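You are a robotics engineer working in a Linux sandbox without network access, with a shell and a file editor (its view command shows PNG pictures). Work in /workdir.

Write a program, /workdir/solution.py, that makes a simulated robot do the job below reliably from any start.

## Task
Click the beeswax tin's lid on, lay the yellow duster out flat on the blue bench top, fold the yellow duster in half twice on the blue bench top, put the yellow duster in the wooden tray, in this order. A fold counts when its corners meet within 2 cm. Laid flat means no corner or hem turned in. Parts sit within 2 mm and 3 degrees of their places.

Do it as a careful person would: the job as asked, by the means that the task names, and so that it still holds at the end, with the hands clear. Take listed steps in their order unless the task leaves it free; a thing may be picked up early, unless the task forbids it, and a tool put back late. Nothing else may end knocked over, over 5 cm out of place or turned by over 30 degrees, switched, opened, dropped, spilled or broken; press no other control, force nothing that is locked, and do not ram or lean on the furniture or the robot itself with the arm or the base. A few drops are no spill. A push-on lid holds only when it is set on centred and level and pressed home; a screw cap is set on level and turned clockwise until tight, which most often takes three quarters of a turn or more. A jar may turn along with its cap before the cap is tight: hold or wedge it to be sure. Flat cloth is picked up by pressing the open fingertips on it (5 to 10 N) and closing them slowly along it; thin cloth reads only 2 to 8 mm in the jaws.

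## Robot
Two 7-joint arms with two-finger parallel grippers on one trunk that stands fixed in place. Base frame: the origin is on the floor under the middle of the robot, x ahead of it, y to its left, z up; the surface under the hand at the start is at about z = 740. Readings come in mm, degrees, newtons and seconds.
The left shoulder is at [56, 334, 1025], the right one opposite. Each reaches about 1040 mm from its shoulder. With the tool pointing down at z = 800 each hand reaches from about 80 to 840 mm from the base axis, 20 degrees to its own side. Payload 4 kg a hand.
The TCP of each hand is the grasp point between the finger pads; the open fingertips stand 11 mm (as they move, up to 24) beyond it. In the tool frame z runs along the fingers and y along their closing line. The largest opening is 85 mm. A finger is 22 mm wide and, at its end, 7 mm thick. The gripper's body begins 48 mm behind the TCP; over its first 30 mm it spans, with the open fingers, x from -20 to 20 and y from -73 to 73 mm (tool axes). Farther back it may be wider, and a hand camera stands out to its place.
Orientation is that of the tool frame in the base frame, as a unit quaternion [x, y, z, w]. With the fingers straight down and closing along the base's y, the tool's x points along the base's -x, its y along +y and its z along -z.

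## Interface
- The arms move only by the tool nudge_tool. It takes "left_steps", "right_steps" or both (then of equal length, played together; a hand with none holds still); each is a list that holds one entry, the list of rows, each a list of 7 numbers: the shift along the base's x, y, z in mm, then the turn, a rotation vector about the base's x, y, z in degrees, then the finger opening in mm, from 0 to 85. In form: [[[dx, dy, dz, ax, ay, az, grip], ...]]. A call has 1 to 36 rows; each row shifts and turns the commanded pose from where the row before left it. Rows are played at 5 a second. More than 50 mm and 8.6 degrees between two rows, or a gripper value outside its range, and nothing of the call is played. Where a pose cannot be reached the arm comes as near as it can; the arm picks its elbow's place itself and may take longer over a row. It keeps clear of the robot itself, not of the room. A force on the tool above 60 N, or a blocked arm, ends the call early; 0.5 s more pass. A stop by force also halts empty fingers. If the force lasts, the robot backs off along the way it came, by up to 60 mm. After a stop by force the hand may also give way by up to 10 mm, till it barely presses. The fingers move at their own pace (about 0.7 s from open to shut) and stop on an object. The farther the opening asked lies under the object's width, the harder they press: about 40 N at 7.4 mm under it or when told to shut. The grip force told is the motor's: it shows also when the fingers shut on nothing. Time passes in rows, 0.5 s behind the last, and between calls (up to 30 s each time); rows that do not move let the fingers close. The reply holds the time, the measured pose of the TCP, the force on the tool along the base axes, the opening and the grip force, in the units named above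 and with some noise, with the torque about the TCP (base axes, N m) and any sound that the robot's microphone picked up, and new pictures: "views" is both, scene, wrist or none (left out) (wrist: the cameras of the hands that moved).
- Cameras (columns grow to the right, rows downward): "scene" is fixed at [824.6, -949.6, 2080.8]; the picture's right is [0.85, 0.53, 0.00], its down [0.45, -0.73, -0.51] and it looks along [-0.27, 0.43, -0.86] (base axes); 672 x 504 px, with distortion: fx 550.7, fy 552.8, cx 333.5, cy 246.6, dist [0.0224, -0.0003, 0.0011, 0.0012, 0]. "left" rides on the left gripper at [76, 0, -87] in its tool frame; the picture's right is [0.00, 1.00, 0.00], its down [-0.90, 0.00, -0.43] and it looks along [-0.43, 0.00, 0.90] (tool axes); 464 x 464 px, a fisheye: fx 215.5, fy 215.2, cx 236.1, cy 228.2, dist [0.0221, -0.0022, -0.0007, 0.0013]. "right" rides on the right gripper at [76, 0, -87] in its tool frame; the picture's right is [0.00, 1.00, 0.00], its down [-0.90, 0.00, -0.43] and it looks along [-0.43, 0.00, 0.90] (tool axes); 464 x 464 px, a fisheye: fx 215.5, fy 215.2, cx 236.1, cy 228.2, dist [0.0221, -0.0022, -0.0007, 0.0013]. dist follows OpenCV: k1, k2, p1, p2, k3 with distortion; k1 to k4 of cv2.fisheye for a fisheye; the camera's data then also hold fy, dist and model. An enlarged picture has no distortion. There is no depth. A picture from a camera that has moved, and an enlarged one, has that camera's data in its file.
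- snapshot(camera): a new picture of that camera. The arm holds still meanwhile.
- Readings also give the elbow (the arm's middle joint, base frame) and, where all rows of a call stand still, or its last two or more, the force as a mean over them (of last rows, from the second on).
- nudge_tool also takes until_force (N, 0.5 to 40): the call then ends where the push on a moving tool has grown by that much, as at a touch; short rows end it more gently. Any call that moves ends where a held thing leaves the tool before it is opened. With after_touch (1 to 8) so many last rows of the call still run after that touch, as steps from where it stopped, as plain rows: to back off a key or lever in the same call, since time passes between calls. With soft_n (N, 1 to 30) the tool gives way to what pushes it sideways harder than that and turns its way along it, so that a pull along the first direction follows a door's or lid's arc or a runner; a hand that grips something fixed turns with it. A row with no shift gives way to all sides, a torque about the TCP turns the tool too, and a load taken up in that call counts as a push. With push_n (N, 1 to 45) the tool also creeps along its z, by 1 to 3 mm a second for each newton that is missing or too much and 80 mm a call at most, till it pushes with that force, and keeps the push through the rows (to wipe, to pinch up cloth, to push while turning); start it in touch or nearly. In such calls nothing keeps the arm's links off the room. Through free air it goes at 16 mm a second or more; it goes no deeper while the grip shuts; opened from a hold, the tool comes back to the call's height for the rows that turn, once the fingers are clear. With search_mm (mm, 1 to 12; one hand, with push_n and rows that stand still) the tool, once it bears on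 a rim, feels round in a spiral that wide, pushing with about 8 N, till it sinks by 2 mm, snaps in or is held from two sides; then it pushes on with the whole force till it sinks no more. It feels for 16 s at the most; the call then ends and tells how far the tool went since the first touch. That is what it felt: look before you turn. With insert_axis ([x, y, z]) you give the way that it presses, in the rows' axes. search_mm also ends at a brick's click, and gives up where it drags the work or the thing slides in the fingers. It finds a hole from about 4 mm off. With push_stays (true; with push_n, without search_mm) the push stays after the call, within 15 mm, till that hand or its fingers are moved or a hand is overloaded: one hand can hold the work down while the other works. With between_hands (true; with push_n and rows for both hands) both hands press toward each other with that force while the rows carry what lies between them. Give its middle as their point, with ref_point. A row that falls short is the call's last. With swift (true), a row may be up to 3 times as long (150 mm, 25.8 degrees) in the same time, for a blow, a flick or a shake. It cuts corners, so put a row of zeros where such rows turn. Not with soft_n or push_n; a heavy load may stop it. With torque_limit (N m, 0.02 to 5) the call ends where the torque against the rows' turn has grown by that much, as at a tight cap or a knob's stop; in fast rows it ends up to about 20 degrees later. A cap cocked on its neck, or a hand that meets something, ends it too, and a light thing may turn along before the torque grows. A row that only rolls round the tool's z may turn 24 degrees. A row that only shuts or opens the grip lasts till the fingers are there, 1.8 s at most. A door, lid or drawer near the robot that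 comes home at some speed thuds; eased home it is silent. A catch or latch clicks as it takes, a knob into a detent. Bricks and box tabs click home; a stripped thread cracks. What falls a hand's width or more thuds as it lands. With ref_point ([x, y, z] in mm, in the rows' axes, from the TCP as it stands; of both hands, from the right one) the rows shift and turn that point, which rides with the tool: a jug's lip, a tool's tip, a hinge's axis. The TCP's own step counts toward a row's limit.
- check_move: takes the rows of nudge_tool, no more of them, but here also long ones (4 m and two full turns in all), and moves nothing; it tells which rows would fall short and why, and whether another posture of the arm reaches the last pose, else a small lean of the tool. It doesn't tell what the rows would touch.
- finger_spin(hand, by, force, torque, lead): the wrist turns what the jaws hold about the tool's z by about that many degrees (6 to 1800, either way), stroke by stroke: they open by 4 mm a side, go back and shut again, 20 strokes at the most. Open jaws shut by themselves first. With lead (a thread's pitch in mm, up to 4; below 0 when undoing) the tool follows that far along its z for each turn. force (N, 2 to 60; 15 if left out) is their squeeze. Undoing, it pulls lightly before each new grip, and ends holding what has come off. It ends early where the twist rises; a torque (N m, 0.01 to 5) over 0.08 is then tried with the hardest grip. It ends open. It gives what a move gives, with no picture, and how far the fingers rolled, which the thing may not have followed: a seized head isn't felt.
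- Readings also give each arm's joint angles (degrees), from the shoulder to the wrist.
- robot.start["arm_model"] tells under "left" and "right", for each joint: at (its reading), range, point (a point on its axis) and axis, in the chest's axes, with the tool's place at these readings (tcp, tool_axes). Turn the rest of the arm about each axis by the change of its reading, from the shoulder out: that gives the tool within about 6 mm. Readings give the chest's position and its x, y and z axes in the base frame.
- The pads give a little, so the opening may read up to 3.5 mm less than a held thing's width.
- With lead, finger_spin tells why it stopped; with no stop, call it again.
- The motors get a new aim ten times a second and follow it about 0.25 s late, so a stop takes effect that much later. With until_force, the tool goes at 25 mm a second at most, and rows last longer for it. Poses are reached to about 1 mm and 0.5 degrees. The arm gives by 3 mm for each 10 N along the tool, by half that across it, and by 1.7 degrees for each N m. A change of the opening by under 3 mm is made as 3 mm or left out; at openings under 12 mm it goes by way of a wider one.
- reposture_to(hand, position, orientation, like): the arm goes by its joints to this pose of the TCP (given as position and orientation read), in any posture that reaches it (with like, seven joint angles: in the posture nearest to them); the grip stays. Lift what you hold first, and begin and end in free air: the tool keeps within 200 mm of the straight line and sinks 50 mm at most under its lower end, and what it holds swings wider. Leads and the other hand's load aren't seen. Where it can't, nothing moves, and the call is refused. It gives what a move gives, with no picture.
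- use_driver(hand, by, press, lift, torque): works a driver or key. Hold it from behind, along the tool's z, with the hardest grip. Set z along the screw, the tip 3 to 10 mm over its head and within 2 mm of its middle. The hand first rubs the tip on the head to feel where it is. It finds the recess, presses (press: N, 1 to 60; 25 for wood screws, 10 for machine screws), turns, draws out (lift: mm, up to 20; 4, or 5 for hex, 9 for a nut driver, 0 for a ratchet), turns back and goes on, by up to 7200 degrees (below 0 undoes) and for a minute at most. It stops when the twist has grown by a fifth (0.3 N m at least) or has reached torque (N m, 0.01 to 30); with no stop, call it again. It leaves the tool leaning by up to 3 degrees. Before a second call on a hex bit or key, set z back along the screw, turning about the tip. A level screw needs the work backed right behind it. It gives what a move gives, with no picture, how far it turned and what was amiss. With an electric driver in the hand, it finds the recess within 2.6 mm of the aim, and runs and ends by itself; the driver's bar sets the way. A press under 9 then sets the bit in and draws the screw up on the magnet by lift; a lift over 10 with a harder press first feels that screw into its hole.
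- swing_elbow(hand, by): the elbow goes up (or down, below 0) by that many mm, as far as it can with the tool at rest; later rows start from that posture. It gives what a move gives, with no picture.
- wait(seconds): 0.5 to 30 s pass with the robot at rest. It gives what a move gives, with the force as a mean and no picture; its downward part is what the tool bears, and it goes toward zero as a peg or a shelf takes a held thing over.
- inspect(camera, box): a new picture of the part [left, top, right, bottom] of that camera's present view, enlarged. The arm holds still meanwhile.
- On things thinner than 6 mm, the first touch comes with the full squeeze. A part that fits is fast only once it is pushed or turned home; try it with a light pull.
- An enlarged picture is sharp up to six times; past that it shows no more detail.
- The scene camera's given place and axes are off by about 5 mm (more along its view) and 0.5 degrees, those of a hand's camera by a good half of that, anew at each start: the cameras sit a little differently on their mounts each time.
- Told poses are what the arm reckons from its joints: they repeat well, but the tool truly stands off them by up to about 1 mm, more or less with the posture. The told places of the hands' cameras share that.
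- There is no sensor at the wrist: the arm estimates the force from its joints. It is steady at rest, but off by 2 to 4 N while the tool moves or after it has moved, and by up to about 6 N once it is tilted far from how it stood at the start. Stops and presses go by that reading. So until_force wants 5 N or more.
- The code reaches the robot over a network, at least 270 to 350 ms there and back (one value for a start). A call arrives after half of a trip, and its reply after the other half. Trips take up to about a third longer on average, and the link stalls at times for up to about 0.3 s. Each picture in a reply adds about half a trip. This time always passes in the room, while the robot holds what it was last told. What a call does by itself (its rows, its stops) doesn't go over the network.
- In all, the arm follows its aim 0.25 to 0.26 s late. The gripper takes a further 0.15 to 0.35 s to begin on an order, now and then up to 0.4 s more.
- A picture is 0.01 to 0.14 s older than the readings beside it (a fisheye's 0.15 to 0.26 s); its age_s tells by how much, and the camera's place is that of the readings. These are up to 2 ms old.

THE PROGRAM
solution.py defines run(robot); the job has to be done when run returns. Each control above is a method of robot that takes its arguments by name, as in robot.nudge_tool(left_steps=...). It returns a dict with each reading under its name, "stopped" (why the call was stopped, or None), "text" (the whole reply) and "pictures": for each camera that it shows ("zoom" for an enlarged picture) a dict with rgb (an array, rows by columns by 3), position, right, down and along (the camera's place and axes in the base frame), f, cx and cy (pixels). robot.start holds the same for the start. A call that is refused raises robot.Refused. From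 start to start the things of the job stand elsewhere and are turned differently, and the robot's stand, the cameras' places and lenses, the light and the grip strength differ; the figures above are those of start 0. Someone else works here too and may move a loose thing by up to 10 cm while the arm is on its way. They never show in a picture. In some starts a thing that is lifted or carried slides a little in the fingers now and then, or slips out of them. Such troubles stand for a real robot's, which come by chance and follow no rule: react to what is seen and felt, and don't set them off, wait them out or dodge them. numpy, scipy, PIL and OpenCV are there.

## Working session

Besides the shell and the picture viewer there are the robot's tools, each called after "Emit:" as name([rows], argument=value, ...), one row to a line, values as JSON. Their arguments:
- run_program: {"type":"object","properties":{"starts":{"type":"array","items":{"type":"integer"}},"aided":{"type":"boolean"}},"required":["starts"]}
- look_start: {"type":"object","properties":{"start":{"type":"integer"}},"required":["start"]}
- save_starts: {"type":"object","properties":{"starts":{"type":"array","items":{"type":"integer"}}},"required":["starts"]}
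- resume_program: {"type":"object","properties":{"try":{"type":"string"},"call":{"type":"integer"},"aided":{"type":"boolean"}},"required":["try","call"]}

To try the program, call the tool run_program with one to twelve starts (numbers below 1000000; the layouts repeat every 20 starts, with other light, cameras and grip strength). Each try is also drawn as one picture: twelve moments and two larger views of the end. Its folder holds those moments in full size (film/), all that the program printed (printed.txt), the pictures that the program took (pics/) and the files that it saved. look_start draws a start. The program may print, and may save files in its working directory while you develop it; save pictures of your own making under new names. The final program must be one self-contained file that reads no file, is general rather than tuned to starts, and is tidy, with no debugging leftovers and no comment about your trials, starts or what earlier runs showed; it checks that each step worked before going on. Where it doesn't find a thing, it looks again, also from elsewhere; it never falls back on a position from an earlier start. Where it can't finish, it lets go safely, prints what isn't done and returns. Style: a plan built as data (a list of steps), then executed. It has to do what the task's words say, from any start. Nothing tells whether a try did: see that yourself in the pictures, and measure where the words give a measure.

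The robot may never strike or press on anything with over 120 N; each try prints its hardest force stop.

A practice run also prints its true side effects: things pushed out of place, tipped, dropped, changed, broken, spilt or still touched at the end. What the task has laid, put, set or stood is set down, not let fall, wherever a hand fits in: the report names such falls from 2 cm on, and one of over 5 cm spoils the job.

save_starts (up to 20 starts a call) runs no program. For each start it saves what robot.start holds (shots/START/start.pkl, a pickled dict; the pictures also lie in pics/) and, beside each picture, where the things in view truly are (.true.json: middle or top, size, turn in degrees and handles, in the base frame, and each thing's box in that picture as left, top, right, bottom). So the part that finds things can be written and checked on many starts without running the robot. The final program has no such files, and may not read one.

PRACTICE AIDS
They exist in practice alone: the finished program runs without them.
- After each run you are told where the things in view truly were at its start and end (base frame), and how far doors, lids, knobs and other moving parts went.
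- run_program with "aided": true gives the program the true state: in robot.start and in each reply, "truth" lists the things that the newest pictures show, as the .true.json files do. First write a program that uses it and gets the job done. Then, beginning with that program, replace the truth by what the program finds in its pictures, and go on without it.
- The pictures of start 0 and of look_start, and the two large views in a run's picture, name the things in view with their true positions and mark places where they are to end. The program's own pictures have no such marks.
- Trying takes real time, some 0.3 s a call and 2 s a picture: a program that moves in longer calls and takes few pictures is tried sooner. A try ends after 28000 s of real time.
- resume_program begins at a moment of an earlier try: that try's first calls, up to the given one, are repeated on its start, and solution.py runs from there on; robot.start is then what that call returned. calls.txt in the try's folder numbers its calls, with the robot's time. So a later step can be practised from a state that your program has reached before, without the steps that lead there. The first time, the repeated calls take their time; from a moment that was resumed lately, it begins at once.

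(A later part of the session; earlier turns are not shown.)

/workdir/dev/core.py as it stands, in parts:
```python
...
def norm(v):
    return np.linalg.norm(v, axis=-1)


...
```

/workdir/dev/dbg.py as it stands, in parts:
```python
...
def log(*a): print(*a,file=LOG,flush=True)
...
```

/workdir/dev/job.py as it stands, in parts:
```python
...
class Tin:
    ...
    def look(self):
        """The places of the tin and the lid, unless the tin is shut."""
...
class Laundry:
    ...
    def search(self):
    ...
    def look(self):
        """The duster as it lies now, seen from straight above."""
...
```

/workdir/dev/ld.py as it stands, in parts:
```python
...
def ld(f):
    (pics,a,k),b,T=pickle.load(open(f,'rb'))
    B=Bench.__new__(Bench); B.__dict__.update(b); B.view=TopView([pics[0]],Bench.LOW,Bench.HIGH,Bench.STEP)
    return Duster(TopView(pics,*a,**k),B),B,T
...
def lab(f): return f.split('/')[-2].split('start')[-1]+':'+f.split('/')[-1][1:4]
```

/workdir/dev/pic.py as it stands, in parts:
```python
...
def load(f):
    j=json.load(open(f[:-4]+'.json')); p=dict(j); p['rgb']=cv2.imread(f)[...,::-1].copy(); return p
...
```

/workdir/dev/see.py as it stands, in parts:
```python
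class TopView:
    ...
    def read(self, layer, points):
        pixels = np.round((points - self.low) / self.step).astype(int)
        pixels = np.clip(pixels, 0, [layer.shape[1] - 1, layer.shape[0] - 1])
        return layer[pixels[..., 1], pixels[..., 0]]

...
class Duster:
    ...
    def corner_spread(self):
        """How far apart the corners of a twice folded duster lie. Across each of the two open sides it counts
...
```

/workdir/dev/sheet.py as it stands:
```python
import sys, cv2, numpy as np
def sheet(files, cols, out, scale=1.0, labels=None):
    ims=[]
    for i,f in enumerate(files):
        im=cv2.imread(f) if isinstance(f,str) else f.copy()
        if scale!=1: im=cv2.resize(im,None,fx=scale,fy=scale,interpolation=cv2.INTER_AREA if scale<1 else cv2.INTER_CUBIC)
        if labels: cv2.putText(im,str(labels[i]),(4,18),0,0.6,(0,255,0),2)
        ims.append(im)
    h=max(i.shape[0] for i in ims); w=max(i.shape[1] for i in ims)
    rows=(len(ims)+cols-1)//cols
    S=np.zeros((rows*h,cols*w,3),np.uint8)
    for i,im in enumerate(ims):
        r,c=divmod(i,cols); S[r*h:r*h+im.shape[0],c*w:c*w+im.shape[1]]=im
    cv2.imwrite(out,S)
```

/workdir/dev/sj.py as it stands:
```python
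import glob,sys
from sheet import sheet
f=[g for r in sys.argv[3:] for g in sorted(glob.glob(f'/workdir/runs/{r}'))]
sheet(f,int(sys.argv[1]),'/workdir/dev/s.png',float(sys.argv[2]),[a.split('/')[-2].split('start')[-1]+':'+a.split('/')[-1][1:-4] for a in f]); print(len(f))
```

```bash
cd /workdir/dev; python3 sj.py 3 0.7 '052_start41/x_s*.jpg'; ls ../runs/052_start41 ../runs/052_start41/pics | head -60; cat t21.py; cat t32.py; cat ld.py
```

```text
5
../runs/052_start41:
calls.txt
film
film.png
log.txt
pics
printed.txt
solution.py
x001_look.pkl
x001_look.png
x002_look.pkl
x002_look.png
x003_look.pkl
x003_look.png
x_s01_end.jpg
x_s02_slid.jpg
x_s03_end.jpg
x_s04_slid.jpg
x_s05_end.jpg

../runs/052_start41/pics:
153_zoom.json
153_zoom.png
154_scene.json
154_scene.png
155_left.json
155_left.png
156_right.json
156_right.png
157_left.json
157_left.png
158_right.json
158_right.png
171_right.json
171_right.png
172_zoom.json
172_zoom.png
173_right.json
173_right.png
174_zoom.json
174_zoom.png
180_zoom.json
180_zoom.png
183_right.json
183_right.png
184_zoom.json
184_zoom.png
185_right.json
185_right.png
187_zoom.json
187_zoom.png
192_zoom.json
192_zoom.png
195_right.json
195_right.png
196_zoom.json
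196_zoom.png
197_right.json
197_right.png
198_zoom.json
from ld import *
ims=[];Ls=[]
for spec in sys.argv[1:]:
  for f in files(spec):
    D,B,T=ld(f); c=np.array(T['yellow duster']['own_corners']); v=D.view
    im=v.rgb.copy(); px=lambda p:tuple(int(a) for a in np.round((np.asarray(p)[:2]-v.low)/v.step))
    for i,p in enumerate(c): cv2.circle(im,px(p),2,(0,0,0) if i%2==0 else (255,255,255),-1)
    ims.append(up(im)); Ls.append(lab(f)+' d%.0f z%s'%(norm(c[1]-c[3]),(c[:,2]-740).astype(int).tolist()))
grid(ims,4,(440,440),Ls)
from ld import *
ims=[];Ls=[]
for spec in sys.argv[1:]:
  for f in files(spec):
    D,B,T=ld(f); c=np.array(T['yellow duster']['own_corners']); v=D.view
    im=v.rgb.copy(); px=lambda p:tuple(int(a) for a in np.round((np.asarray(p)[:2]-v.low)/v.step))
    for i,p in enumerate(c): cv2.circle(im,px(p),1,(0,0,0),-1)
    im=cv2.resize(up(im),None,fx=1.3,fy=1.3)
    ims.append(im); Ls.append(lab(f)+' %.0f top %d'%(norm(c[:,None]-c).max(),T['yellow duster']['top_z']-740))
grid(ims,6,(320,350),Ls)
import sys,glob,pickle,time; sys.path.insert(0,'/workdir')
from solution import *
np.set_printoptions(precision=0, suppress=True, linewidth=200)
def ld(f):
    (pics,a,k),b,T=pickle.load(open(f,'rb'))
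    B=Bench.__new__(Bench); B.__dict__.update(b); B.view=TopView([pics[0]],Bench.LOW,Bench.HIGH,Bench.STEP)
    return Duster(TopView(pics,*a,**k),B),B,T
def files(*specs):
    f=[]
    for r in specs:
        r,*rg=r.split(':'); g=sorted(glob.glob(f'/workdir/runs/{r}/x*look.pkl'))
        f+=[g[int(i)-1] for i in rg[0].split(',')] if len(rg)==1 else g[int(rg[0])-1:int(rg[1])] if rg else g
    return f
def up(im): return np.ascontiguousarray(im.transpose(1,0,2)[::-1,::-1])
def grid(ims,cols,size,labels,out='/workdir/dev/s.png'):
    rows=(len(ims)+cols-1)//cols; o=np.zeros((rows*size[1],cols*size[0],3),np.uint8)
    for i,(im,l) in enumerate(zip(ims,labels)):
        k=min(size[0]/im.shape[1],size[1]/im.shape[0],1); im=cv2.resize(im,None,fx=k,fy=k,interpolation=cv2.INTER_AREA); cv2.putText(im,l,(2,14),0,0.5,(255,255,255),2)
        y,x=i//cols*size[1],i%cols*size[0]; o[y:y+im.shape[0],x:x+im.shape[1]]=im[:size[1],:size[0]]
    cv2.imwrite(out,o[...,::-1])
def lab(f): return f.split('/')[-2].split('start')[-1]+':'+f.split('/')[-1][1:4]
```

View /workdir/dev/s.png

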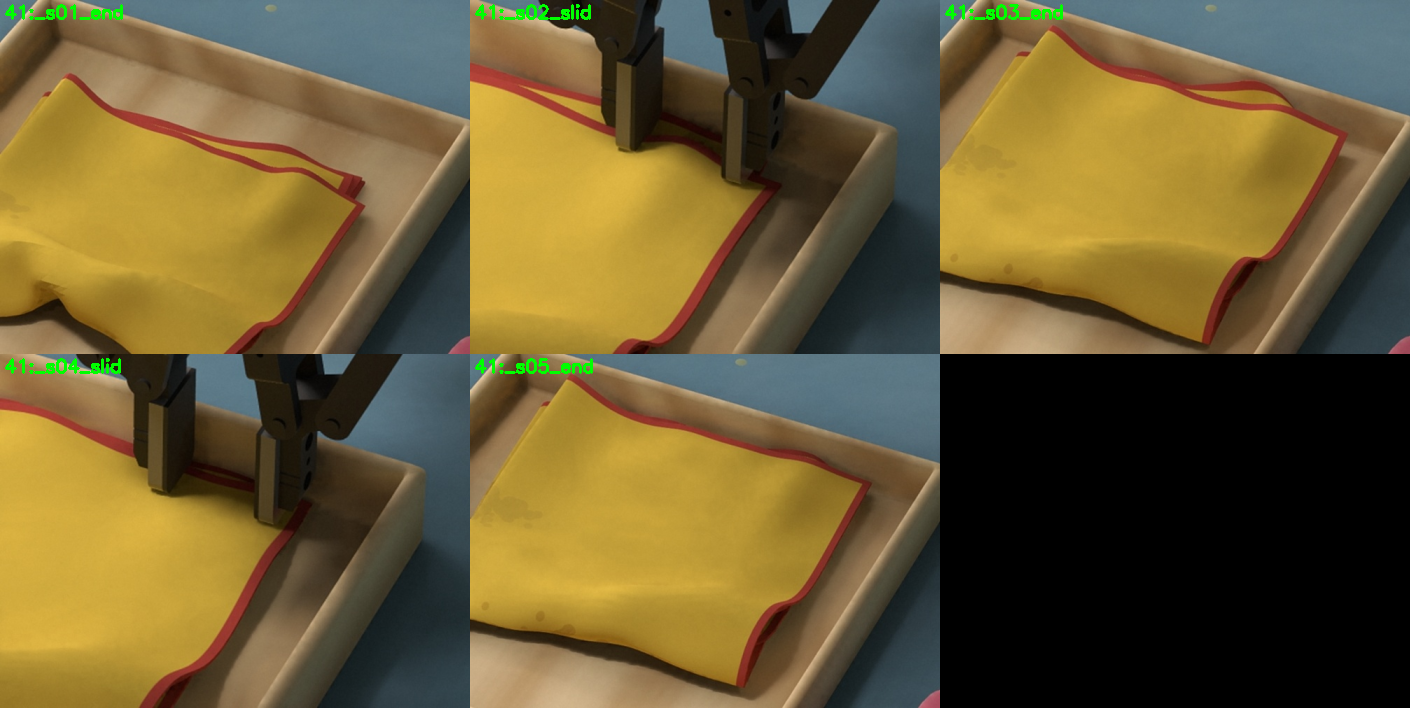

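```bash
cd /workdir/runs; for r in 048 049 050 051; do echo == $r; tail -1 ${r}_start41/solution.py; cut -c1-260 ${r}_start41/printed.txt; done
```

```text
== 048
PAR=dict(slant=30)
shut gap 8.1 32.1 x [379.0, 371.0, 376.0, 385.0] h 8.1
held gap 7.3 29.3 x [378.0, 370.0, 375.0, 384.0] h 8.6
END t 268.0 gap 26.7 0.0 corners [[569, -253, 746], [546, -235, 750], [551, -231, 748], [554, -224, 746]] rel [[14.0, -9.0, -4.0, -1.0], [-17.0, 1.0, 5.0, 12.0]] max 33
== 049
PAR=dict(crease=18)
before gap 78.0 0.1 x [380.0, 373.0, 378.0, 387.0] h 30.4
pressed gap 79.9 8.1 x [391.0, 377.0, 379.0, 387.0] h -6.4
Traceback (most recent call last):
  File "solution.py", line 1637, in run
    try: trial(robot,**PAR)
         ~~~~~^^^^^^^^^^^^^
  File "solution.py", line 1594, in trial
    st.lift(R,35)
    ~~~~~~~^^^^^^
  File "solution.py", line 261, in lift
    self.move({hand: [pose.shifted(UP * min(by, 40)),
    ~~~~~~~~~^^^^^^^^^^^^^^^^^^^^^^^^^^^^^^^^^^^^^^^^
  File "solution.py", line 251, in move
    raise Setback(reply["stopped"] or "an arm fell short of its goal")
<run_path>.Setback: stopped in row 2 (right hand): the held thing left the tool; the commanded pose is now the measured one

== 050
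PAR=dict(strokes=[(14,20,8,0,60.),(8,20,6,0,60.),(8,20,6,10,60.)])
LOOK t 268.3 gap 84.8 0.0 corners [[569, -259, 752], [553, -246, 750], [559, -243, 748], [563, -242, 746]] rel [[8.0, -8.0, -2.0, 2.0], [-12.0, 2.0, 4.0, 6.0]] max 21
   seen 26.32757873040021 top 775.0
   nose [np.float64(371.53479729339045), np.float64(371.5184073651436)] hem 197.63928420924879
LOOK t 279.1 gap 84.8 0.1 corners [[568, -255, 752], [552, -242, 750], [558, -239, 748], [562, -238, 746]] rel [[8.0, -8.0, -2.0, 2.0], [-12.0, 2.0, 4.0, 6.0]] max 21
   seen 27.70481257185165 top 774.0
   nose [np.float64(368.66634125793496), np.float64(367.1107004788557)] hem 194.3469097895488
LOOK t 289.8 gap 84.8 0.1 corners [[565, -242, 752], [548, -230, 750], [554, -226, 748], [557, -225, 746]] rel [[9.0, -8.0, -2.0, 1.0], [-11.0, 1.0, 5.0, 6.0]] max 21
   seen 27.48283434898115 top 771.0
   nose [np.float64(362.6099894852975), np.float64(353.80281563995123)] hem 181.08363143302253
END t 303.8 gap 84.8 0.2 corners [[560, -227, 753], [542, -215, 749], [549, -215, 747], [553, -215, 746]] rel [[9.0, -9.0, -2.0, 2.0], [-9.0, 3.0, 3.0, 3.0]] max 22
   seen 34.58696072230584 top 772.0
== 051
PAR=dict(strokes=[('len',7,22,8,0,60.),('side',5,18,10,0,60.),('len',7,20,8,10,60.)])
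LOOK t 270.0 gap 85.3 0.0 corners [[578, -266, 752], [562, -247, 749], [568, -246, 748], [570, -245, 746]] rel [[8.0, -8.0, -2.0, 0.0], [-15.0, 4.0, 5.0, 6.0]] max 25
   seen 28.375048046672077 top 773.0 Tray(centre=array([ 486. , -322.5]), yaw=-4, match=0.704296886920929)
    len nose [np.float64(-82.60428885390196), np.float64(-84.89903762201428)] room 27.461809592879945
LOOK t 282.0 gap 85.3 0.0 corners [[571, -230, 759], [555, -216, 749], [561, -216, 748], [563, -216, 746]] rel [[8.0, -8.0, -2.0, 0.0], [-10.0, 4.0, 4.0, 4.0]] max 23
   seen 29.841001226909942 top 768.0 Tray(centre=array([ 486.8, -320.1]), yaw=-4, match=0.701953113079071)
    side nose [np.float64(-92.61770326321471), np.float64(-100.80061888953497)] room 24.39451335158381
LOOK t 293.1 gap 85.3 0.1 corners [[597, -237, 751], [580, -219, 749], [583, -219, 748], [584, -218, 746]] rel [[11.0, -6.0, -3.0, -2.0], [-14.0, 4.0, 4.0, 5.0]] max 25
   seen 38.48915415984325 top 767.0 Tray(centre=array([ 485.5, -322.7]), yaw=-4, match=0.7046875357627869)
    len nose [np.float64(-59.79579730684474), np.float64(-59.669395865037686)] room -0.7393593678954034
END t 307.3 gap 85.3 0.1 corners [[596, -232, 757], [581, -218, 749], [584, -218, 747], [585, -218, 746]] rel [[10.0, -6.0, -2.0, -2.0], [-10.0, 4.0, 4.0, 4.0]] max 22
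   seen 43.4425647424789 top 771.0
```

```bash
cd /workdir/dev; ./mk.sh core.py see.py plan.py job.py; cat draw.py | head -30; cat > t34.py <<'E'
from ld import *
import re,ast
# bench packets: top-view length/width against the truth
rows=[]
for f in sorted(glob.glob('/workdir/runs/04[4-7]_start*/x*look.pkl')):
    _,_,T=pickle.load(open(f,'rb')); t=T['yellow duster']; c=np.array(t['own_corners'],float); d=max(norm(a-b) for a in c for b in c)
    if d<48:
        D,B,T=ld(f)
        if D.centre[1]<-280: continue
        edges=D.edges(); last = max(range(4), key=lambda i: edges[i - 1].hemmed + edges[i].hemmed)
        out=[]
        for side, beside in sorted(((last, last - 1), (last - 1, last)),key=lambda p:-abs(edges[p[0]].inward[0])):
            axes = np.array([edges[side].inward, edges[beside].inward]).T
            outline, red = D.outline @ axes, D.view.points[D.red] @ axes
            origin = outline.min(axis=0); cc=c[:,:2]@axes-origin
            outline, red = outline - origin, red - origin
            near = outline[(outline[:, 1] < 60) & (outline[:, 0] < 60), 0].min(initial=60.0)
            hems = red[(abs(red[:, 1] - 42) < 10) & (red[:, 0] < 75), 0]
            far = outline[(abs(outline[:, 1] - 42) < 25) & (outline[:, 0] > 100), 0]
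            out.append('len %3.0f hem %3.0f true %s'%(np.median(far)-near,np.percentile(hems,97)-near-4 if len(hems) else -1,np.sort(cc[:,0]-near).round().astype(int)))
        rows.append((d,f.split('/')[-2][:3]+' '+lab(f)+' true %.0f seen %.0f top %d | '%(d,D.corner_spread(),t['top_z']-740)+' | '.join(out)))
for r in sorted(rows): print(r[1])
E
python3 t34.py
```

```text
def draw(D,marks=()):
    v=D.view; im=v.rgb.copy(); px=lambda p:tuple(int(a) for a in np.round((np.asarray(p)[:2]-v.low)/v.step))
    im[D.seams&~D.red]=(255,0,255)
    for h in D.hems():
        r=h.points; n=np.array([across(unit(b-a)) for a,b in zip(r[:-1],r[1:])])*-6
        cv2.polylines(im,[np.array([px(p) for p in r[1:]+n])],False,(255,255,255),2)
    for p,l in D.hem_corners: cv2.line(im,px(p),px(p-heading(l.mean())*20),(0,255,0),3)
    for p,q in marks: cv2.line(im,px(p),px(q),(0,0,0),2); cv2.circle(im,px(q),5,(0,0,0),2)
    im=np.ascontiguousarray(im.transpose(1,0,2)[::-1,::-1])
    c=D.corners(); cv2.putText(im,f'{D.area/DUSTER**2:.2f} {D.hemmed.mean():.2f} {D.lies_open():d}{D.folded_once():d}{D.folded_twice():d} '+' '.join(f'{a:.0f}' for a in norm(c-np.roll(c,1,0))),(5,im.shape[0]-8),0,0.7,(255,255,255),2)
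    return im
044 28:008 true 10 seen 9 top 15 | len 173 hem   3 true [2 5 9 9] | len 173 hem  -0 true [3 7 7 9]
046 57:008 true 11 seen 7 top 28 | len 173 hem   0 true [ 3  3  5 13] | len 172 hem  -1 true [3 4 7 8]
045 46:007 true 11 seen 3 top 23 | len 169 hem  -0 true [ 1  2  6 11] | len 171 hem   0 true [2 3 3 7]
046 52:012 true 13 seen 7 top 24 | len 172 hem   6 true [ 1  8 10 13] | len 172 hem   0 true [-1  2  2  6]
044 38:008 true 13 seen 8 top 17 | len 173 hem   1 true [ 1  2  2 12] | len 173 hem   3 true [0 4 6 6]
044 30:007 true 15 seen 6 top 28 | len 170 hem  -1 true [ 5  6  6 18] | len 173 hem   2 true [-1  2  3  5]
046 58:008 true 16 seen 5 top 27 | len 167 hem   5 true [ 2  5 11 15] | len 169 hem   2 true [-3  1  5  7]
047 71:020 true 16 seen 11 top 23 | len 168 hem  11 true [ 4  4 10 19] | len 170 hem   3 true [-1 -1  4  4]
047 70:017 true 16 seen 10 top 22 | len 170 hem   3 true [ 3  9 11 19] | len 175 hem   1 true [ 5  5  6 10]
044 33:010 true 16 seen 1 top 22 | len 168 hem   0 true [ 3  3  9 17] | len 170 hem   1 true [1 4 5 5]
047 72:009 true 18 seen 2 top 28 | len 159 hem   1 true [-1  1  4 10] | len 171 hem   2 true [4 4 4 9]
045 41:007 true 18 seen 9 top 26 | len 174 hem   4 true [-1  5  7 14] | len 172 hem   0 true [ 2  3  9 15]
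045 43:013 true 18 seen 14 top 32 | len 174 hem  11 true [ 3  5 16 17] | len 174 hem   5 true [-1  7  8 12]
046 62:011 true 19 seen 12 top 25 | len 172 hem   1 true [ 3  4 17 19] | len 176 hem  -0 true [ 2  2  8 14]
047 69:008 true 19 seen 16 top 26 | len 177 hem   8 true [ 7 14 22 25] | len 173 hem   1 true [0 2 6 7]
044 24:009 true 20 seen 21 top 23 | len 171 hem   7 true [-6 -6  3  6] | len 180 hem  -0 true [-4  7  8 12]
047 74:018 true 20 seen 10 top 27 | len 170 hem  10 true [ 1  2 11 18] | len 171 hem   0 true [-2  3  7  8]
045 44:011 true 21 seen 7 top 22 | len 172 hem   7 true [ 1 13 14 22] | len 171 hem   2 true [2 4 4 7]
045 50:007 true 21 seen 28 top 27 | len 171 hem  10 true [-2  0  4 11] | len 183 hem   1 true [ 2 17 18 19]
046 56:011 true 23 seen 23 top 21 | len 176 hem  13 true [ 4  7 12 19] | len 179 hem   0 true [-1 13 17 17]
046 61:009 true 23 seen 13 top 29 | len 171 hem   0 true [ 1  1  3 22] | len 176 hem   6 true [ 3 10 11 12]
044 35:010 true 24 seen 16 top 26 | len 172 hem  -0 true [ 3  4  8 22] | len 178 hem   6 true [ 6 16 16 21]
046 56:010 true 24 seen 23 top 22 | len 176 hem  12 true [ 4  6 11 18] | len 180 hem   0 true [-1 12 17 19]
044 30:014 true 27 seen 29 top 34 | len 185 hem  19 true [ 8 10 26 30] | len 172 hem   1 true [ 0  1 13 18]
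045 45:009 true 27 seen 30 top 27 | len 174 hem   7 true [ 3 16 18 21] | len 184 hem   0 true [ 0  2 12 24]
047 66:017 true 28 seen 10 top 25 | len 172 hem   2 true [ 2  5 13 28] | len 175 hem   6 true [ 0  2 12 12]
044 34:007 true 28 seen 33 top 20 | len 179 hem  14 true [-1  2  7 19] | len 184 hem  -0 true [-1 16 17 20]
046 56:009 true 29 seen 28 top 22 | len 176 hem  13 true [ 4  5 10 20] | len 182 hem   0 true [ 0 16 21 24]
044 31:012 true 29 seen 22 top 21 | len 181 hem  10 true [ 3 19 31 32] | len 173 hem   2 true [0 0 2 8]
046 54:013 true 30 seen 24 top 39 | len 182 hem  12 true [ 1 20 21 26] | len 166 hem   0 true [ 5  7 10 26]
046 54:015 true 30 seen 27 top 39 | len 183 hem  11 true [ 1 19 22 26] | len 165 hem   0 true [ 5  6  9 25]
045 42:008 true 30 seen 26 top 28 | len 180 hem  12 true [ 0 19 20 26] | len 179 hem  -0 true [ 4  6 17 29]
046 54:014 true 30 seen 26 top 39 | len 183 hem  11 true [ 0 20 22 26] | len 165 hem   0 true [ 5  6 10 26]
046 63:011 true 33 seen 16 top 29 | len 175 hem  13 true [ 1 23 24 30] | len 175 hem   6 true [ 1  4 15 20]
045 49:010 true 34 seen 46 top 32 | len 173 hem   3 true [3 7 7 8] | len 193 hem  -0 true [ 1  6 34 34]
047 73:010 true 34 seen 20 top 29 | len 177 hem   6 true [ 1  8 12 29] | len 177 hem   5 true [ 1  5 10 21]
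046 63:013 true 35 seen 15 top 28 | len 176 hem  13 true [ 0 24 25 30] | len 174 hem   7 true [ 0  3 13 22]
046 63:012 true 36 seen 16 top 28 | len 176 hem  13 true [ 0 24 26 31] | len 174 hem   7 true [ 0  4 14 22]
047 69:009 true 39 seen 29 top 38 | len 173 hem   3 true [ 4 23 24 40] | len 184 hem   1 true [16 35 46 52]
047 67:018 true 43 seen 63 top 28 | len 171 hem  44 true [ 2  2 13 18] | len 192 hem  32 true [ 1  6 40 42]
046 54:007 true 44 seen 46 top 17 | len 191 hem  21 true [ 2 27 27 37] | len 179 hem   1 true [ 3  4  5 33]
044 27:009 true 45 seen 37 top 18 | len 188 hem  22 true [-4 23 29 31] | len 173 hem   3 true [-2  1  3 30]
044 26:009 true 47 seen 60 top 33 | len 183 hem  28 true [ 3 37 42 45] | len 174 hem  53 true [ 0  3  7 28]
```

```bash
cd /workdir/dev; cat > t35.py <<'E'
import re,glob,ast,numpy as np,sys
def cl(l): return np.array(ast.literal_eval(l.split('cloth ')[1].split(' top')[0]),float)
for run in sys.argv[1:]:
  for d in sorted(glob.glob(f'/workdir/runs/{run}_start*')):
    L=open(d+'/log.txt').read().split('\n')
    seen=[i for i,l in enumerate(L) if 'SEEN' in l]
    for k,i in enumerate(seen):
        l=L[i]; area=float(l.split('area ')[1].split()[0])
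        if area<0.9: continue
        t=L[i+1]; c=cl(t); j=seen[k+1] if k+1<len(seen) else len(L)
        nxt=[m.split()[1] for m in L[i:j] if 'CARRY' in m]; lay=[m.split()[1] for m in L[i:j] if ' LAY ' in m]
        w=re.search(r'WORST \((?:np.float64\()?([\d.]+)',L[i+2]); 
        res=''
        if nxt[:1]==['fold_once'] and j<len(L):
            r=cl(L[j+1]); res='=> %.0f'%np.sort(np.linalg.norm(r[:,None]-r,axis=-1),axis=1)[:,1].max()
        print(d[-11:],l.split()[1][1:4],'area',area,'hem',l.split('hemmed ')[1].split()[0],'flat',l.split(' flat ')[1][0],'worst',w and round(float(w[1])),L[i+2].split(')')[-1][:9] if w else '','| open',t.split('open ')[1].split()[0],'top',t.split('top ')[1].split()[0],'z',(c[:,2]-740).astype(int),t.split('DIST')[1],nxt,lay,res)
E
python3 t35.py 045 046 047 | cut -c1-200
```

```text
045_start40 004 area 0.94 hem 0.77 flat 0 worst None  | open 0.88 top 760.0 z [ 3  1 19  1]  [270, 326, 322, 298, 423, 435] ['spread'] ['forward'] 
045_start40 006 area 1.04 hem 1.00 flat 1 worst None  | open 1.0 top 750.0 z [2 1 1 1]  [335, 335, 332, 327, 472, 467] ['fold_once'] ['other'] => 66
045_start40 011 area 1.05 hem 1.00 flat 1 worst None  | open 1.0 top 746.0 z [1 1 1 1]  [334, 338, 334, 336, 474, 475] ['fold_once'] ['other'] => 31
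045_start41 003 area 0.91 hem 0.94 flat 0 worst None  | open 0.87 top 777.0 z [16  1  1 37]  [265, 333, 310, 209, 352, 420] ['spread'] ['forward'] 
045_start41 005 area 1.04 hem 1.00 flat 1 worst None  | open 1.0 top 758.0 z [ 4  1  1 18]  [337, 337, 330, 326, 475, 466] ['fold_once'] ['other'] => 4
045_start42 006 area 1.04 hem 1.00 flat 1 worst None  | open 1.0 top 747.0 z [1 3 1 1]  [334, 335, 336, 338, 477, 473] ['fold_once'] ['other'] => 4
045_start43 005 area 0.99 hem 0.92 flat 0 worst None  | open 0.95 top 758.0 z [1 1 1 1]  [277, 306, 332, 289, 440, 410] ['spread'] ['forward'] 
045_start43 007 area 1.04 hem 0.96 flat 0 worst None  | open 1.0 top 752.0 z [1 1 1 1]  [301, 305, 330, 337, 474, 424] ['spread'] ['forward'] 
045_start43 009 area 0.99 hem 0.90 flat 0 worst None  | open 0.94 top 775.0 z [13 35  1 17]  [286, 300, 333, 330, 471, 405] ['spread'] ['forward'] 
045_start43 011 area 1.06 hem 1.00 flat 1 worst None  | open 1.0 top 752.0 z [ 1 12  1  1]  [329, 328, 335, 335, 477, 461] ['fold_once'] ['other'] => 4
045_start44 007 area 0.9 hem 0.75 flat 0 worst None  | open 0.84 top 760.0 z [1 7 2 1]  [264, 328, 251, 329, 418, 417] ['spread'] ['forward'] 
045_start44 009 area 1.07 hem 1.00 flat 1 worst None  | open 1.0 top 746.0 z [1 1 1 2]  [336, 336, 336, 329, 474, 471] ['fold_once'] ['other'] => 7
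045_start45 007 area 1.05 hem 1.00 flat 1 worst None  | open 1.0 top 754.0 z [ 1  1  1 14]  [335, 330, 330, 330, 471, 465] ['fold_once'] ['other'] => 5
045_start46 003 area 1.0 hem 1.00 flat 0 worst None  | open 0.95 top 759.0 z [1 1 1 1]  [336, 303, 325, 328, 456, 458] ['spread'] ['forward'] 
045_start46 005 area 1.05 hem 1.00 flat 1 worst None  | open 1.0 top 745.0 z [1 1 1 1]  [335, 333, 332, 336, 474, 471] ['fold_once'] ['other'] => 3
045_start47 006 area 0.98 hem 0.98 flat 0 worst None  | open 0.93 top 761.0 z [1 1 2 1]  [292, 326, 327, 317, 456, 436] ['spread'] ['forward'] 
045_start47 008 area 1.06 hem 1.00 flat 1 worst None  | open 1.0 top 747.0 z [1 1 6 1]  [326, 335, 331, 333, 470, 467] ['fold_once'] ['other'] => 7
045_start48 005 area 1.04 hem 1.00 flat 1 worst None  | open 1.0 top 748.0 z [1 1 1 1]  [333, 335, 329, 334, 473, 468] ['fold_once'] ['other'] => 75
045_start48 010 area 0.94 hem 0.75 flat 0 worst None  | open 0.9 top 747.0 z [7 3 4 1]  [329, 270, 338, 268, 432, 425] ['spread'] ['forward'] 
045_start49 008 area 1.05 hem 1.00 flat 1 worst None  | open 1.0 top 752.0 z [ 1 12  4  1]  [322, 326, 324, 330, 466, 455] ['fold_once'] ['other'] => 18
045_start50 005 area 1.05 hem 1.00 flat 1 worst None  | open 1.0 top 751.0 z [ 1 11  1  1]  [331, 333, 338, 335, 475, 470] ['fold_once'] ['other'] => 5
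045_start51 008 area 1.05 hem 1.00 flat 1 worst None  | open 1.0 top 748.0 z [1 1 1 2]  [327, 333, 332, 337, 474, 466] ['fold_once'] ['other'] => 5
046_start52 006 area 0.98 hem 0.83 flat 0 worst None  | open 0.93 top 759.0 z [ 1  1  1 13]  [336, 266, 319, 333, 430, 454] ['spread'] ['forward'] 
046_start52 008 area 1.02 hem 0.92 flat 0 worst None  | open 0.96 top 763.0 z [ 1  1  1 11]  [336, 268, 327, 336, 424, 468] ['spread'] ['forward'] 
046_start52 010 area 1.06 hem 1.00 flat 1 worst None  | open 0.99 top 752.0 z [ 1  1  1 12]  [335, 327, 333, 335, 472, 468] ['fold_once'] ['other'] => 7
046_start53 004 area 0.94 hem 0.93 flat 0 worst None  | open 0.9 top 775.0 z [ 2 11  4 30]  [322, 323, 312, 266, 440, 421] ['spread'] ['forward'] 
046_start53 006 area 1.04 hem 1.00 flat 1 worst None  | open 1.0 top 758.0 z [ 1 11  3 18]  [325, 322, 322, 329, 470, 447] ['fold_once'] ['other'] => 29
046_start53 010 area 1.04 hem 1.00 flat 1 worst None  | open 1.0 top 749.0 z [1 1 1 1]  [330, 330, 331, 335, 474, 463] ['fold_once'] ['other'] => 16
046_start54 005 area 1.08 hem 1.00 flat 1 worst None  | open 1.0 top 746.0 z [1 6 1 1]  [335, 337, 338, 334, 476, 475] ['fold_once'] ['other'] => 3
046_start54 009 area 0.96 hem 0.80 flat 0 worst None  | open 0.9 top 760.0 z [ 8  1  7 20]  [262, 331, 314, 304, 416, 440] ['spread'] ['forward'] 
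046_start54 011 area 1.08 hem 1.00 flat 1 worst None  | open 0.99 top 754.0 z [ 1  1  5 14]  [337, 330, 318, 319, 472, 450] ['fold_once'] ['other'] => 16
046_start55 011 area 0.96 hem 0.88 flat 0 worst None  | open 0.95 top 761.0 z [1 1 1 1]  [327, 328, 263, 331, 472, 409] ['spread'] ['forward'] 
046_start55 013 area 1.01 hem 1.00 flat 0 worst None  | open 1.0 top 751.0 z [1 1 1 6]  [326, 331, 329, 332, 474, 458] ['spread'] ['forward'] 
046_start56 005 area 0.92 hem 0.82 flat 0 worst None  | open 0.86 top 771.0 z [ 1 12  4  1]  [293, 326, 297, 297, 444, 414] ['spread'] ['forward'] 
046_start56 007 area 1.04 hem 1.00 flat 1 worst None  | open 1.0 top 753.0 z [ 1 13  2 12]  [328, 326, 325, 322, 474, 446] ['fold_once'] ['other'] => 17
046_start57 006 area 1.06 hem 1.00 flat 1 worst None  | open 1.0 top 759.0 z [ 1 19  1  2]  [324, 331, 335, 335, 474, 461] ['fold_once'] ['other'] => 4
046_start58 006 area 1.04 hem 1.00 flat 1 worst None  | open 1.0 top 754.0 z [1 5 1 5]  [337, 332, 332, 336, 475, 470] ['fold_once'] ['other'] => 10
046_start59 005 area 0.93 hem 0.78 flat 0 worst None  | open 0.91 top 757.0 z [1 1 1 2]  [320, 327, 337, 265, 425, 457] ['spread'] ['forward'] 
046_start59 007 area 0.94 hem 0.77 flat 0 worst None  | open 0.9 top 757.0 z [1 1 1 2]  [309, 309, 338, 262, 425, 436] ['spread'] ['forward'] 
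046_start59 009 area 0.94 hem 0.77 flat 0 worst None  | open 0.9 top 757.0 z [1 1 1 2]  [311, 308, 337, 263, 426, 436] ['spread'] ['forward'] 
046_start59 011 area 0.94 hem 0.77 flat 0 worst None  | open 0.91 top 758.0 z [1 1 1 3]  [312, 307, 337, 262, 427, 435] ['spread'] ['forward'] 
046_start59 013 area 0.97 hem 0.87 flat 0 worst None  | open 0.95 top 760.0 z [1 1 1 3]  [314, 320, 337, 262, 426, 444] ['spread'] ['forward'] 
046_start59 015 area 0.95 hem 0.77 flat 0 worst None  | open 0.93 top 757.0 z [1 1 1 3]  [312, 315, 337, 264, 428, 440] [] [] 
046_start61 005 area 1.03 hem 0.97 flat 0 worst None  | open 1.0 top 747.0 z [1 1 1 1]  [336, 330, 305, 306, 473, 428] ['spread'] ['forward'] 
046_start61 007 area 1.04 hem 1.00 flat 1 worst None  | open 0.99 top 763.0 z [ 1  1  9 23]  [339, 331, 320, 318, 475, 450] ['fold_once'] ['other'] => 39
046_start62 007 area 0.93 hem 0.68 flat 0 worst None  | open 0.87 top 776.0 z [28 13  3  3]  [257, 266, 308, 236, 334, 414] ['spread'] ['forward'] 
046_start62 009 area 1.05 hem 1.00 flat 1 worst None  | open 1.0 top 762.0 z [ 1  3 10 22]  [337, 333, 312, 317, 469, 449] ['fold_once'] ['other'] => 10
046_start63 009 area 1.03 hem 1.00 flat 1 worst None  | open 0.99 top 761.0 z [ 1 21  1  1]  [325, 326, 330, 333, 475, 454] ['fold_once'] ['other'] => 26
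047_start64 006 area 1.0 hem 0.92 flat 0 worst 16  slid in | open 0.94 top 760.0 z [ 3 15  1  1]  [317, 324, 297, 287, 474, 386] ['spread'] ['other'] 
047_start65 010 area 1.04 hem 1.00 flat 1 worst 9  slid in | open 1.0 top 752.0 z [ 1  1  1 12]  [334, 333, 329, 325, 477, 456] ['smooth'] [] 
047_start65 015 area 1.03 hem 1.00 flat 0 worst 17  slid in | open 1.0 top 749.0 z [1 9 1 1]  [318, 321, 330, 332, 479, 439] ['spread'] ['forward'] 
047_start65 017 area 1.04 hem 1.00 flat 1 worst 13  slid in | open 1.0 top 755.0 z [ 1  1  1 11]  [328, 323, 329, 329, 477, 447] ['smooth'] [] 
047_start66 008 area 1.03 hem 1.00 flat 1 worst 13  slid in | open 1.0 top 762.0 z [ 2 22  1  9]  [314, 321, 333, 331, 472, 445] ['smooth'] [] 
047_start66 009 area 1.04 hem 1.00 flat 1 worst 4  smoothed | open 1.0 top 752.0 z [ 1 12  1  8]  [330, 333, 334, 327, 471, 465] ['fold_once'] ['other'] => 35
047_start66 014 area 1.04 hem 1.00 flat 1 worst 5  slid in | open 1.0 top 748.0 z [5 8 1 5]  [335, 330, 336, 336, 473, 473] ['smooth'] [] 
047_start66 015 area 1.04 hem 1.00 flat 1 worst 4  smoothed | open 1.0 top 746.0 z [5 6 1 5]  [336, 335, 335, 335, 473, 476] ['fold_once'] ['other'] => 4
047_start67 007 area 1.01 hem 0.99 flat 0 worst 22  None | open 0.97 top 762.0 z [22 21 10 16]  [311, 311, 294, 280, 449, 394] ['spread'] ['forward'] 
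047_start67 009 area 1.04 hem 1.00 flat 0 worst 21  slid in | open 1.0 top 760.0 z [10 20  9 13]  [319, 314, 308, 307, 468, 412] ['spread'] ['other'] 
047_start67 013 area 0.98 hem 0.96 flat 0 worst 19  None | open 0.93 top 768.0 z [1 1 6 1]  [294, 301, 298, 330, 442, 422] ['spread'] ['forward'] 
047_start67 015 area 1.04 hem 1.00 flat 1 worst 6  slid in | open 1.0 top 747.0 z [1 1 1 1]  [334, 328, 333, 332, 470, 468] ['smooth'] [] 
047_start67 016 area 1.03 hem 1.00 flat 1 worst 6  smoothed | open 0.99 top 749.0 z [1 1 1 1]  [335, 333, 330, 330, 470, 469] ['fold_once'] ['other'] => 5
047_start68 005 area 1.04 hem 1.00 flat 1 worst 8  slid in | open 1.0 top 749.0 z [1 1 1 4]  [329, 337, 331, 335, 473, 470] ['smooth'] [] 
047_start68 006 area 1.04 hem 1.00 flat 1 worst 7  smoothed | open 1.0 top 748.0 z [1 1 1 3]  [330, 334, 335, 334, 472, 471] ['fold_once'] ['other'] => 69
047_start68 011 area 0.97 hem 0.95 flat 0 worst 19  None | open 0.94 top 761.0 z [13  1  1  1]  [298, 317, 331, 318, 468, 424] ['spread'] [] 
047_start68 012 area 0.97 hem 0.97 flat 0 worst 16  None | open 0.94 top 761.0 z [13  1  1  1]  [298, 317, 331, 318, 468, 424] ['spread'] ['forward'] 
047_start69 003 area 0.95 hem 0.75 flat 0 worst 4  None | open 0.9 top 760.0 z [15  1  2  9]  [273, 336, 261, 293, 423, 401] ['spread'] ['forward'] 
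047_start69 005 area 1.07 hem 1.00 flat 1 worst 6  slid in | open 1.0 top 748.0 z [1 4 1 1]  [334, 333, 334, 327, 470, 470] ['smooth'] [] 
047_start69 006 area 1.07 hem 1.00 flat 1 worst 6  smoothed | open 1.0 top 748.0 z [2 3 1 1]  [335, 333, 334, 327, 470, 470] ['fold_once'] ['other'] => 5
047_start69 013 area 1.07 hem 1.00 flat 0 worst 15  slid in | open 1.0 top 762.0 z [ 1 22  1 16]  [318, 326, 313, 314, 472, 424] ['spread'] ['forward'] 
047_start69 015 area 1.07 hem 1.00 flat 1 worst 10  slid in | open 1.0 top 752.0 z [1 1 1 1]  [329, 332, 334, 327, 471, 464] ['smooth'] [] 
047_start69 016 area 1.03 hem 0.84 flat 0 worst 9  smoothed | open 0.99 top 750.0 z [-12   1   1 -20]  [325, 335, 323, 320, 466, 455] ['slide_in'] [] 
047_start69 017 area 1.01 hem 1.00 flat 0 worst 8  slid in | open 0.95 top 751.0 z [ 1  1  1 -8]  [327, 331, 322, 317, 446, 471] ['spread'] ['forward'] 
047_start69 019 area 1.06 hem 1.00 flat 1 worst 5  slid in | open 0.99 top 754.0 z [ 3  8  1 14]  [334, 332, 328, 326, 465, 469] ['smooth'] [] 
047_start69 020 area 1.0 hem 1.00 flat 0 worst 4  smoothed | open 0.94 top 754.0 z [ 3  9  1 14]  [322, 324, 323, 324, 442, 472] ['spread'] ['forward'] 
047_start70 007 area 1.07 hem 1.00 flat 1 worst 6  slid in | open 1.0 top 749.0 z [1 7 1 3]  [332, 329, 328, 336, 477, 460] ['smooth'] [] 
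047_start70 008 area 1.07 hem 1.00 flat 1 worst 6  smoothed | open 1.0 top 748.0 z [1 5 1 2]  [334, 329, 331, 334, 476, 463] ['fold_once'] ['other'] => 9
047_start70 014 area 1.06 hem 1.00 flat 1 worst 13  slid in | open 1.0 top 763.0 z [ 1  6  1 22]  [333, 333, 325, 312, 472, 449] ['smooth'] [] 
047_start70 015 area 1.07 hem 1.00 flat 1 worst 5  smoothed | open 1.0 top 752.0 z [1 6 1 3]  [332, 334, 335, 327, 472, 467] ['fold_once'] ['other'] => 10
047_start71 007 area 0.97 hem 0.89 flat 0 worst 6  slid in | open 0.94 top 764.0 z [1 7 1 1]  [334, 336, 268, 332, 470, 426] ['spread'] ['forward'] 
047_start71 009 area 1.04 hem 1.00 flat 1 worst 5  slid in | open 0.99 top 754.0 z [ 1  2  1 14]  [336, 334, 334, 328, 473, 469] ['smooth'] [] 
047_start71 010 area 1.04 hem 1.00 flat 1 worst 6  smoothed | open 1.0 top 747.0 z [1 1 1 5]  [336, 334, 333, 330, 472, 470] ['fold_once'] ['other'] => 26
047_start71 015 area 0.94 hem 0.75 flat 0 worst 4  slid in | open 0.9 top 749.0 z [1 1 1 1]  [286, 319, 269, 336, 432, 427] ['spread'] ['forward'] 
047_start71 017 area 1.04 hem 1.00 flat 1 worst 5  slid in | open 1.0 top 753.0 z [ 1 13  1  1]  [329, 329, 336, 335, 475, 464] ['smooth'] [] 
047_start71 018 area 1.04 hem 1.00 flat 1 worst 4  smoothed | open 1.0 top 750.0 z [ 1 10  1  1]  [334, 334, 336, 335, 475, 472] ['fold_once'] ['other'] => 5
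047_start72 006 area 1.01 hem 1.00 flat 1 worst 4  slid in | open 1.0 top 752.0 z [ 1 12  2  3]  [332, 329, 330, 336, 474, 465] ['smooth'] [] 
047_start72 007 area 1.01 hem 1.00 flat 1 worst 3  smoothed | open 1.0 top 750.0 z [ 1 10  2  3]  [333, 330, 331, 336, 474, 466] ['fold_once'] ['other'] => 11
047_start73 005 area 1.04 hem 0.96 flat 0 worst 6  slid in | open 0.99 top 756.0 z [ 1 11  1  2]  [332, 334, 325, 333, 472, 465] ['spread'] ['forward'] 
047_start73 007 area 1.06 hem 1.00 flat 1 worst 6  slid in | open 1.0 top 754.0 z [ 1 11  1  9]  [331, 334, 335, 332, 473, 469] ['smooth'] [] 
047_start73 008 area 1.06 hem 1.00 flat 1 worst 6  smoothed | open 1.0 top 750.0 z [1 9 1 9]  [332, 335, 334, 332, 472, 470] ['fold_once'] ['other'] => 8
047_start73 014 area 1.02 hem 1.00 flat 1 worst 4  None | open 0.97 top 755.0 z [1 6 1 5]  [326, 325, 322, 335, 462, 463] ['smooth'] [] 
047_start73 015 area 1.04 hem 1.00 flat 1 worst 4  smoothed | open 0.99 top 753.0 z [1 9 1 6]  [332, 329, 324, 334, 464, 469] ['fold_once'] ['other'] => 18
047_start74 005 area 0.91 hem 0.75 flat 0 worst 8  None | open 0.9 top 754.0 z [ 1 14  5  2]  [267, 330, 268, 331, 430, 420] ['spread'] ['forward'] 
047_start74 007 area 1.02 hem 1.00 flat 1 worst 6  slid in | open 1.0 top 746.0 z [1 1 1 5]  [337, 335, 335, 331, 475, 472] ['smooth'] [] 
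047_start74 008 area 1.02 hem 1.00 flat 1 worst 5  smoothed | open 1.0 top 746.0 z [1 1 1 5]  [336, 335, 334, 331, 474, 471] ['fold_once'] ['other'] => 34
047_start74 015 area 1.01 hem 1.00 flat 1 worst 4  slid in | open 1.0 top 747.0 z [1 1 1 5]  [335, 334, 330, 336, 471, 473] ['smooth'] [] 
047_start74 016 area 1.01 hem 1.00 flat 1 worst 4  smoothed | open 1.0 top 746.0 z [1 1 1 4]  [336, 334, 331, 336, 472, 473] ['fold_once'] ['other'] => 10
047_start75 005 area 1.03 hem 0.98 flat 0 worst 20  slid in | open 1.0 top 751.0 z [3 1 1 1]  [306, 306, 337, 331, 471, 432] ['spread'] ['forward'] 
047_start75 007 area 1.03 hem 1.00 flat 0 worst 12  slid in | open 1.0 top 762.0 z [ 1 22  1  1]  [315, 316, 336, 333, 469, 449] ['spread'] ['forward'] 
047_start75 009 area 1.04 hem 0.99 flat 1 worst 15  slid in | open 1.0 top 759.0 z [ 1 19  2  1]  [315, 319, 336, 334, 471, 451] ['smooth'] [] 
047_start75 010 area 1.04 hem 0.99 flat 1 worst 13  smoothed | open 1.0 top 758.0 z [ 1 18  2  1]  [319, 322, 335, 330, 469, 454] ['slide_in'] [] 
047_start75 011 area 1.04 hem 1.00 flat 1 worst 14  slid in | open 1.0 top 759.0 z [ 1 19  2  1]  [318, 321, 336, 335, 473, 453] ['smooth'] [] 
047_start75 012 area 1.04 hem 0.99 flat 1 worst 15  smoothed | open 1.0 top 758.0 z [ 1 18  2  1]  [319, 322, 336, 331, 470, 454] ['slide_in'] [] 
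047_start75 013 area 1.04 hem 1.00 flat 1 worst 14  slid in | open 1.0 top 759.0 z [ 1 19  2  1]  [318, 320, 336, 335, 472, 452] ['smooth'] [] 
047_start75 014 area 0.91 hem 0.79 flat 0 worst 10  smoothed | open 0.89 top 775.0 z [-35  21   2   1]  [313, 309, 316, 302, 430, 443] ['slide_in'] [] 
047_start75 015 area 0.98 hem 0.88 flat 0 worst 13  slid in | open 0.92 top 777.0 z [ 1 35  2  1]  [283, 308, 326, 336, 461, 421] ['spread'] ['forward'] 
047_start75 017 area 1.04 hem 1.00 flat 1 worst 11  slid in | open 1.0 top 759.0 z [ 1 19  3  2]  [322, 321, 335, 330, 472, 452] ['smooth'] [] 
047_start75 018 area 1.03 hem 1.00 flat 1 worst 11  smoothed | open 1.0 top 760.0 z [ 1 20  2  2]  [321, 321, 332, 333, 470, 453] ['spread'] ['forward'] 
```

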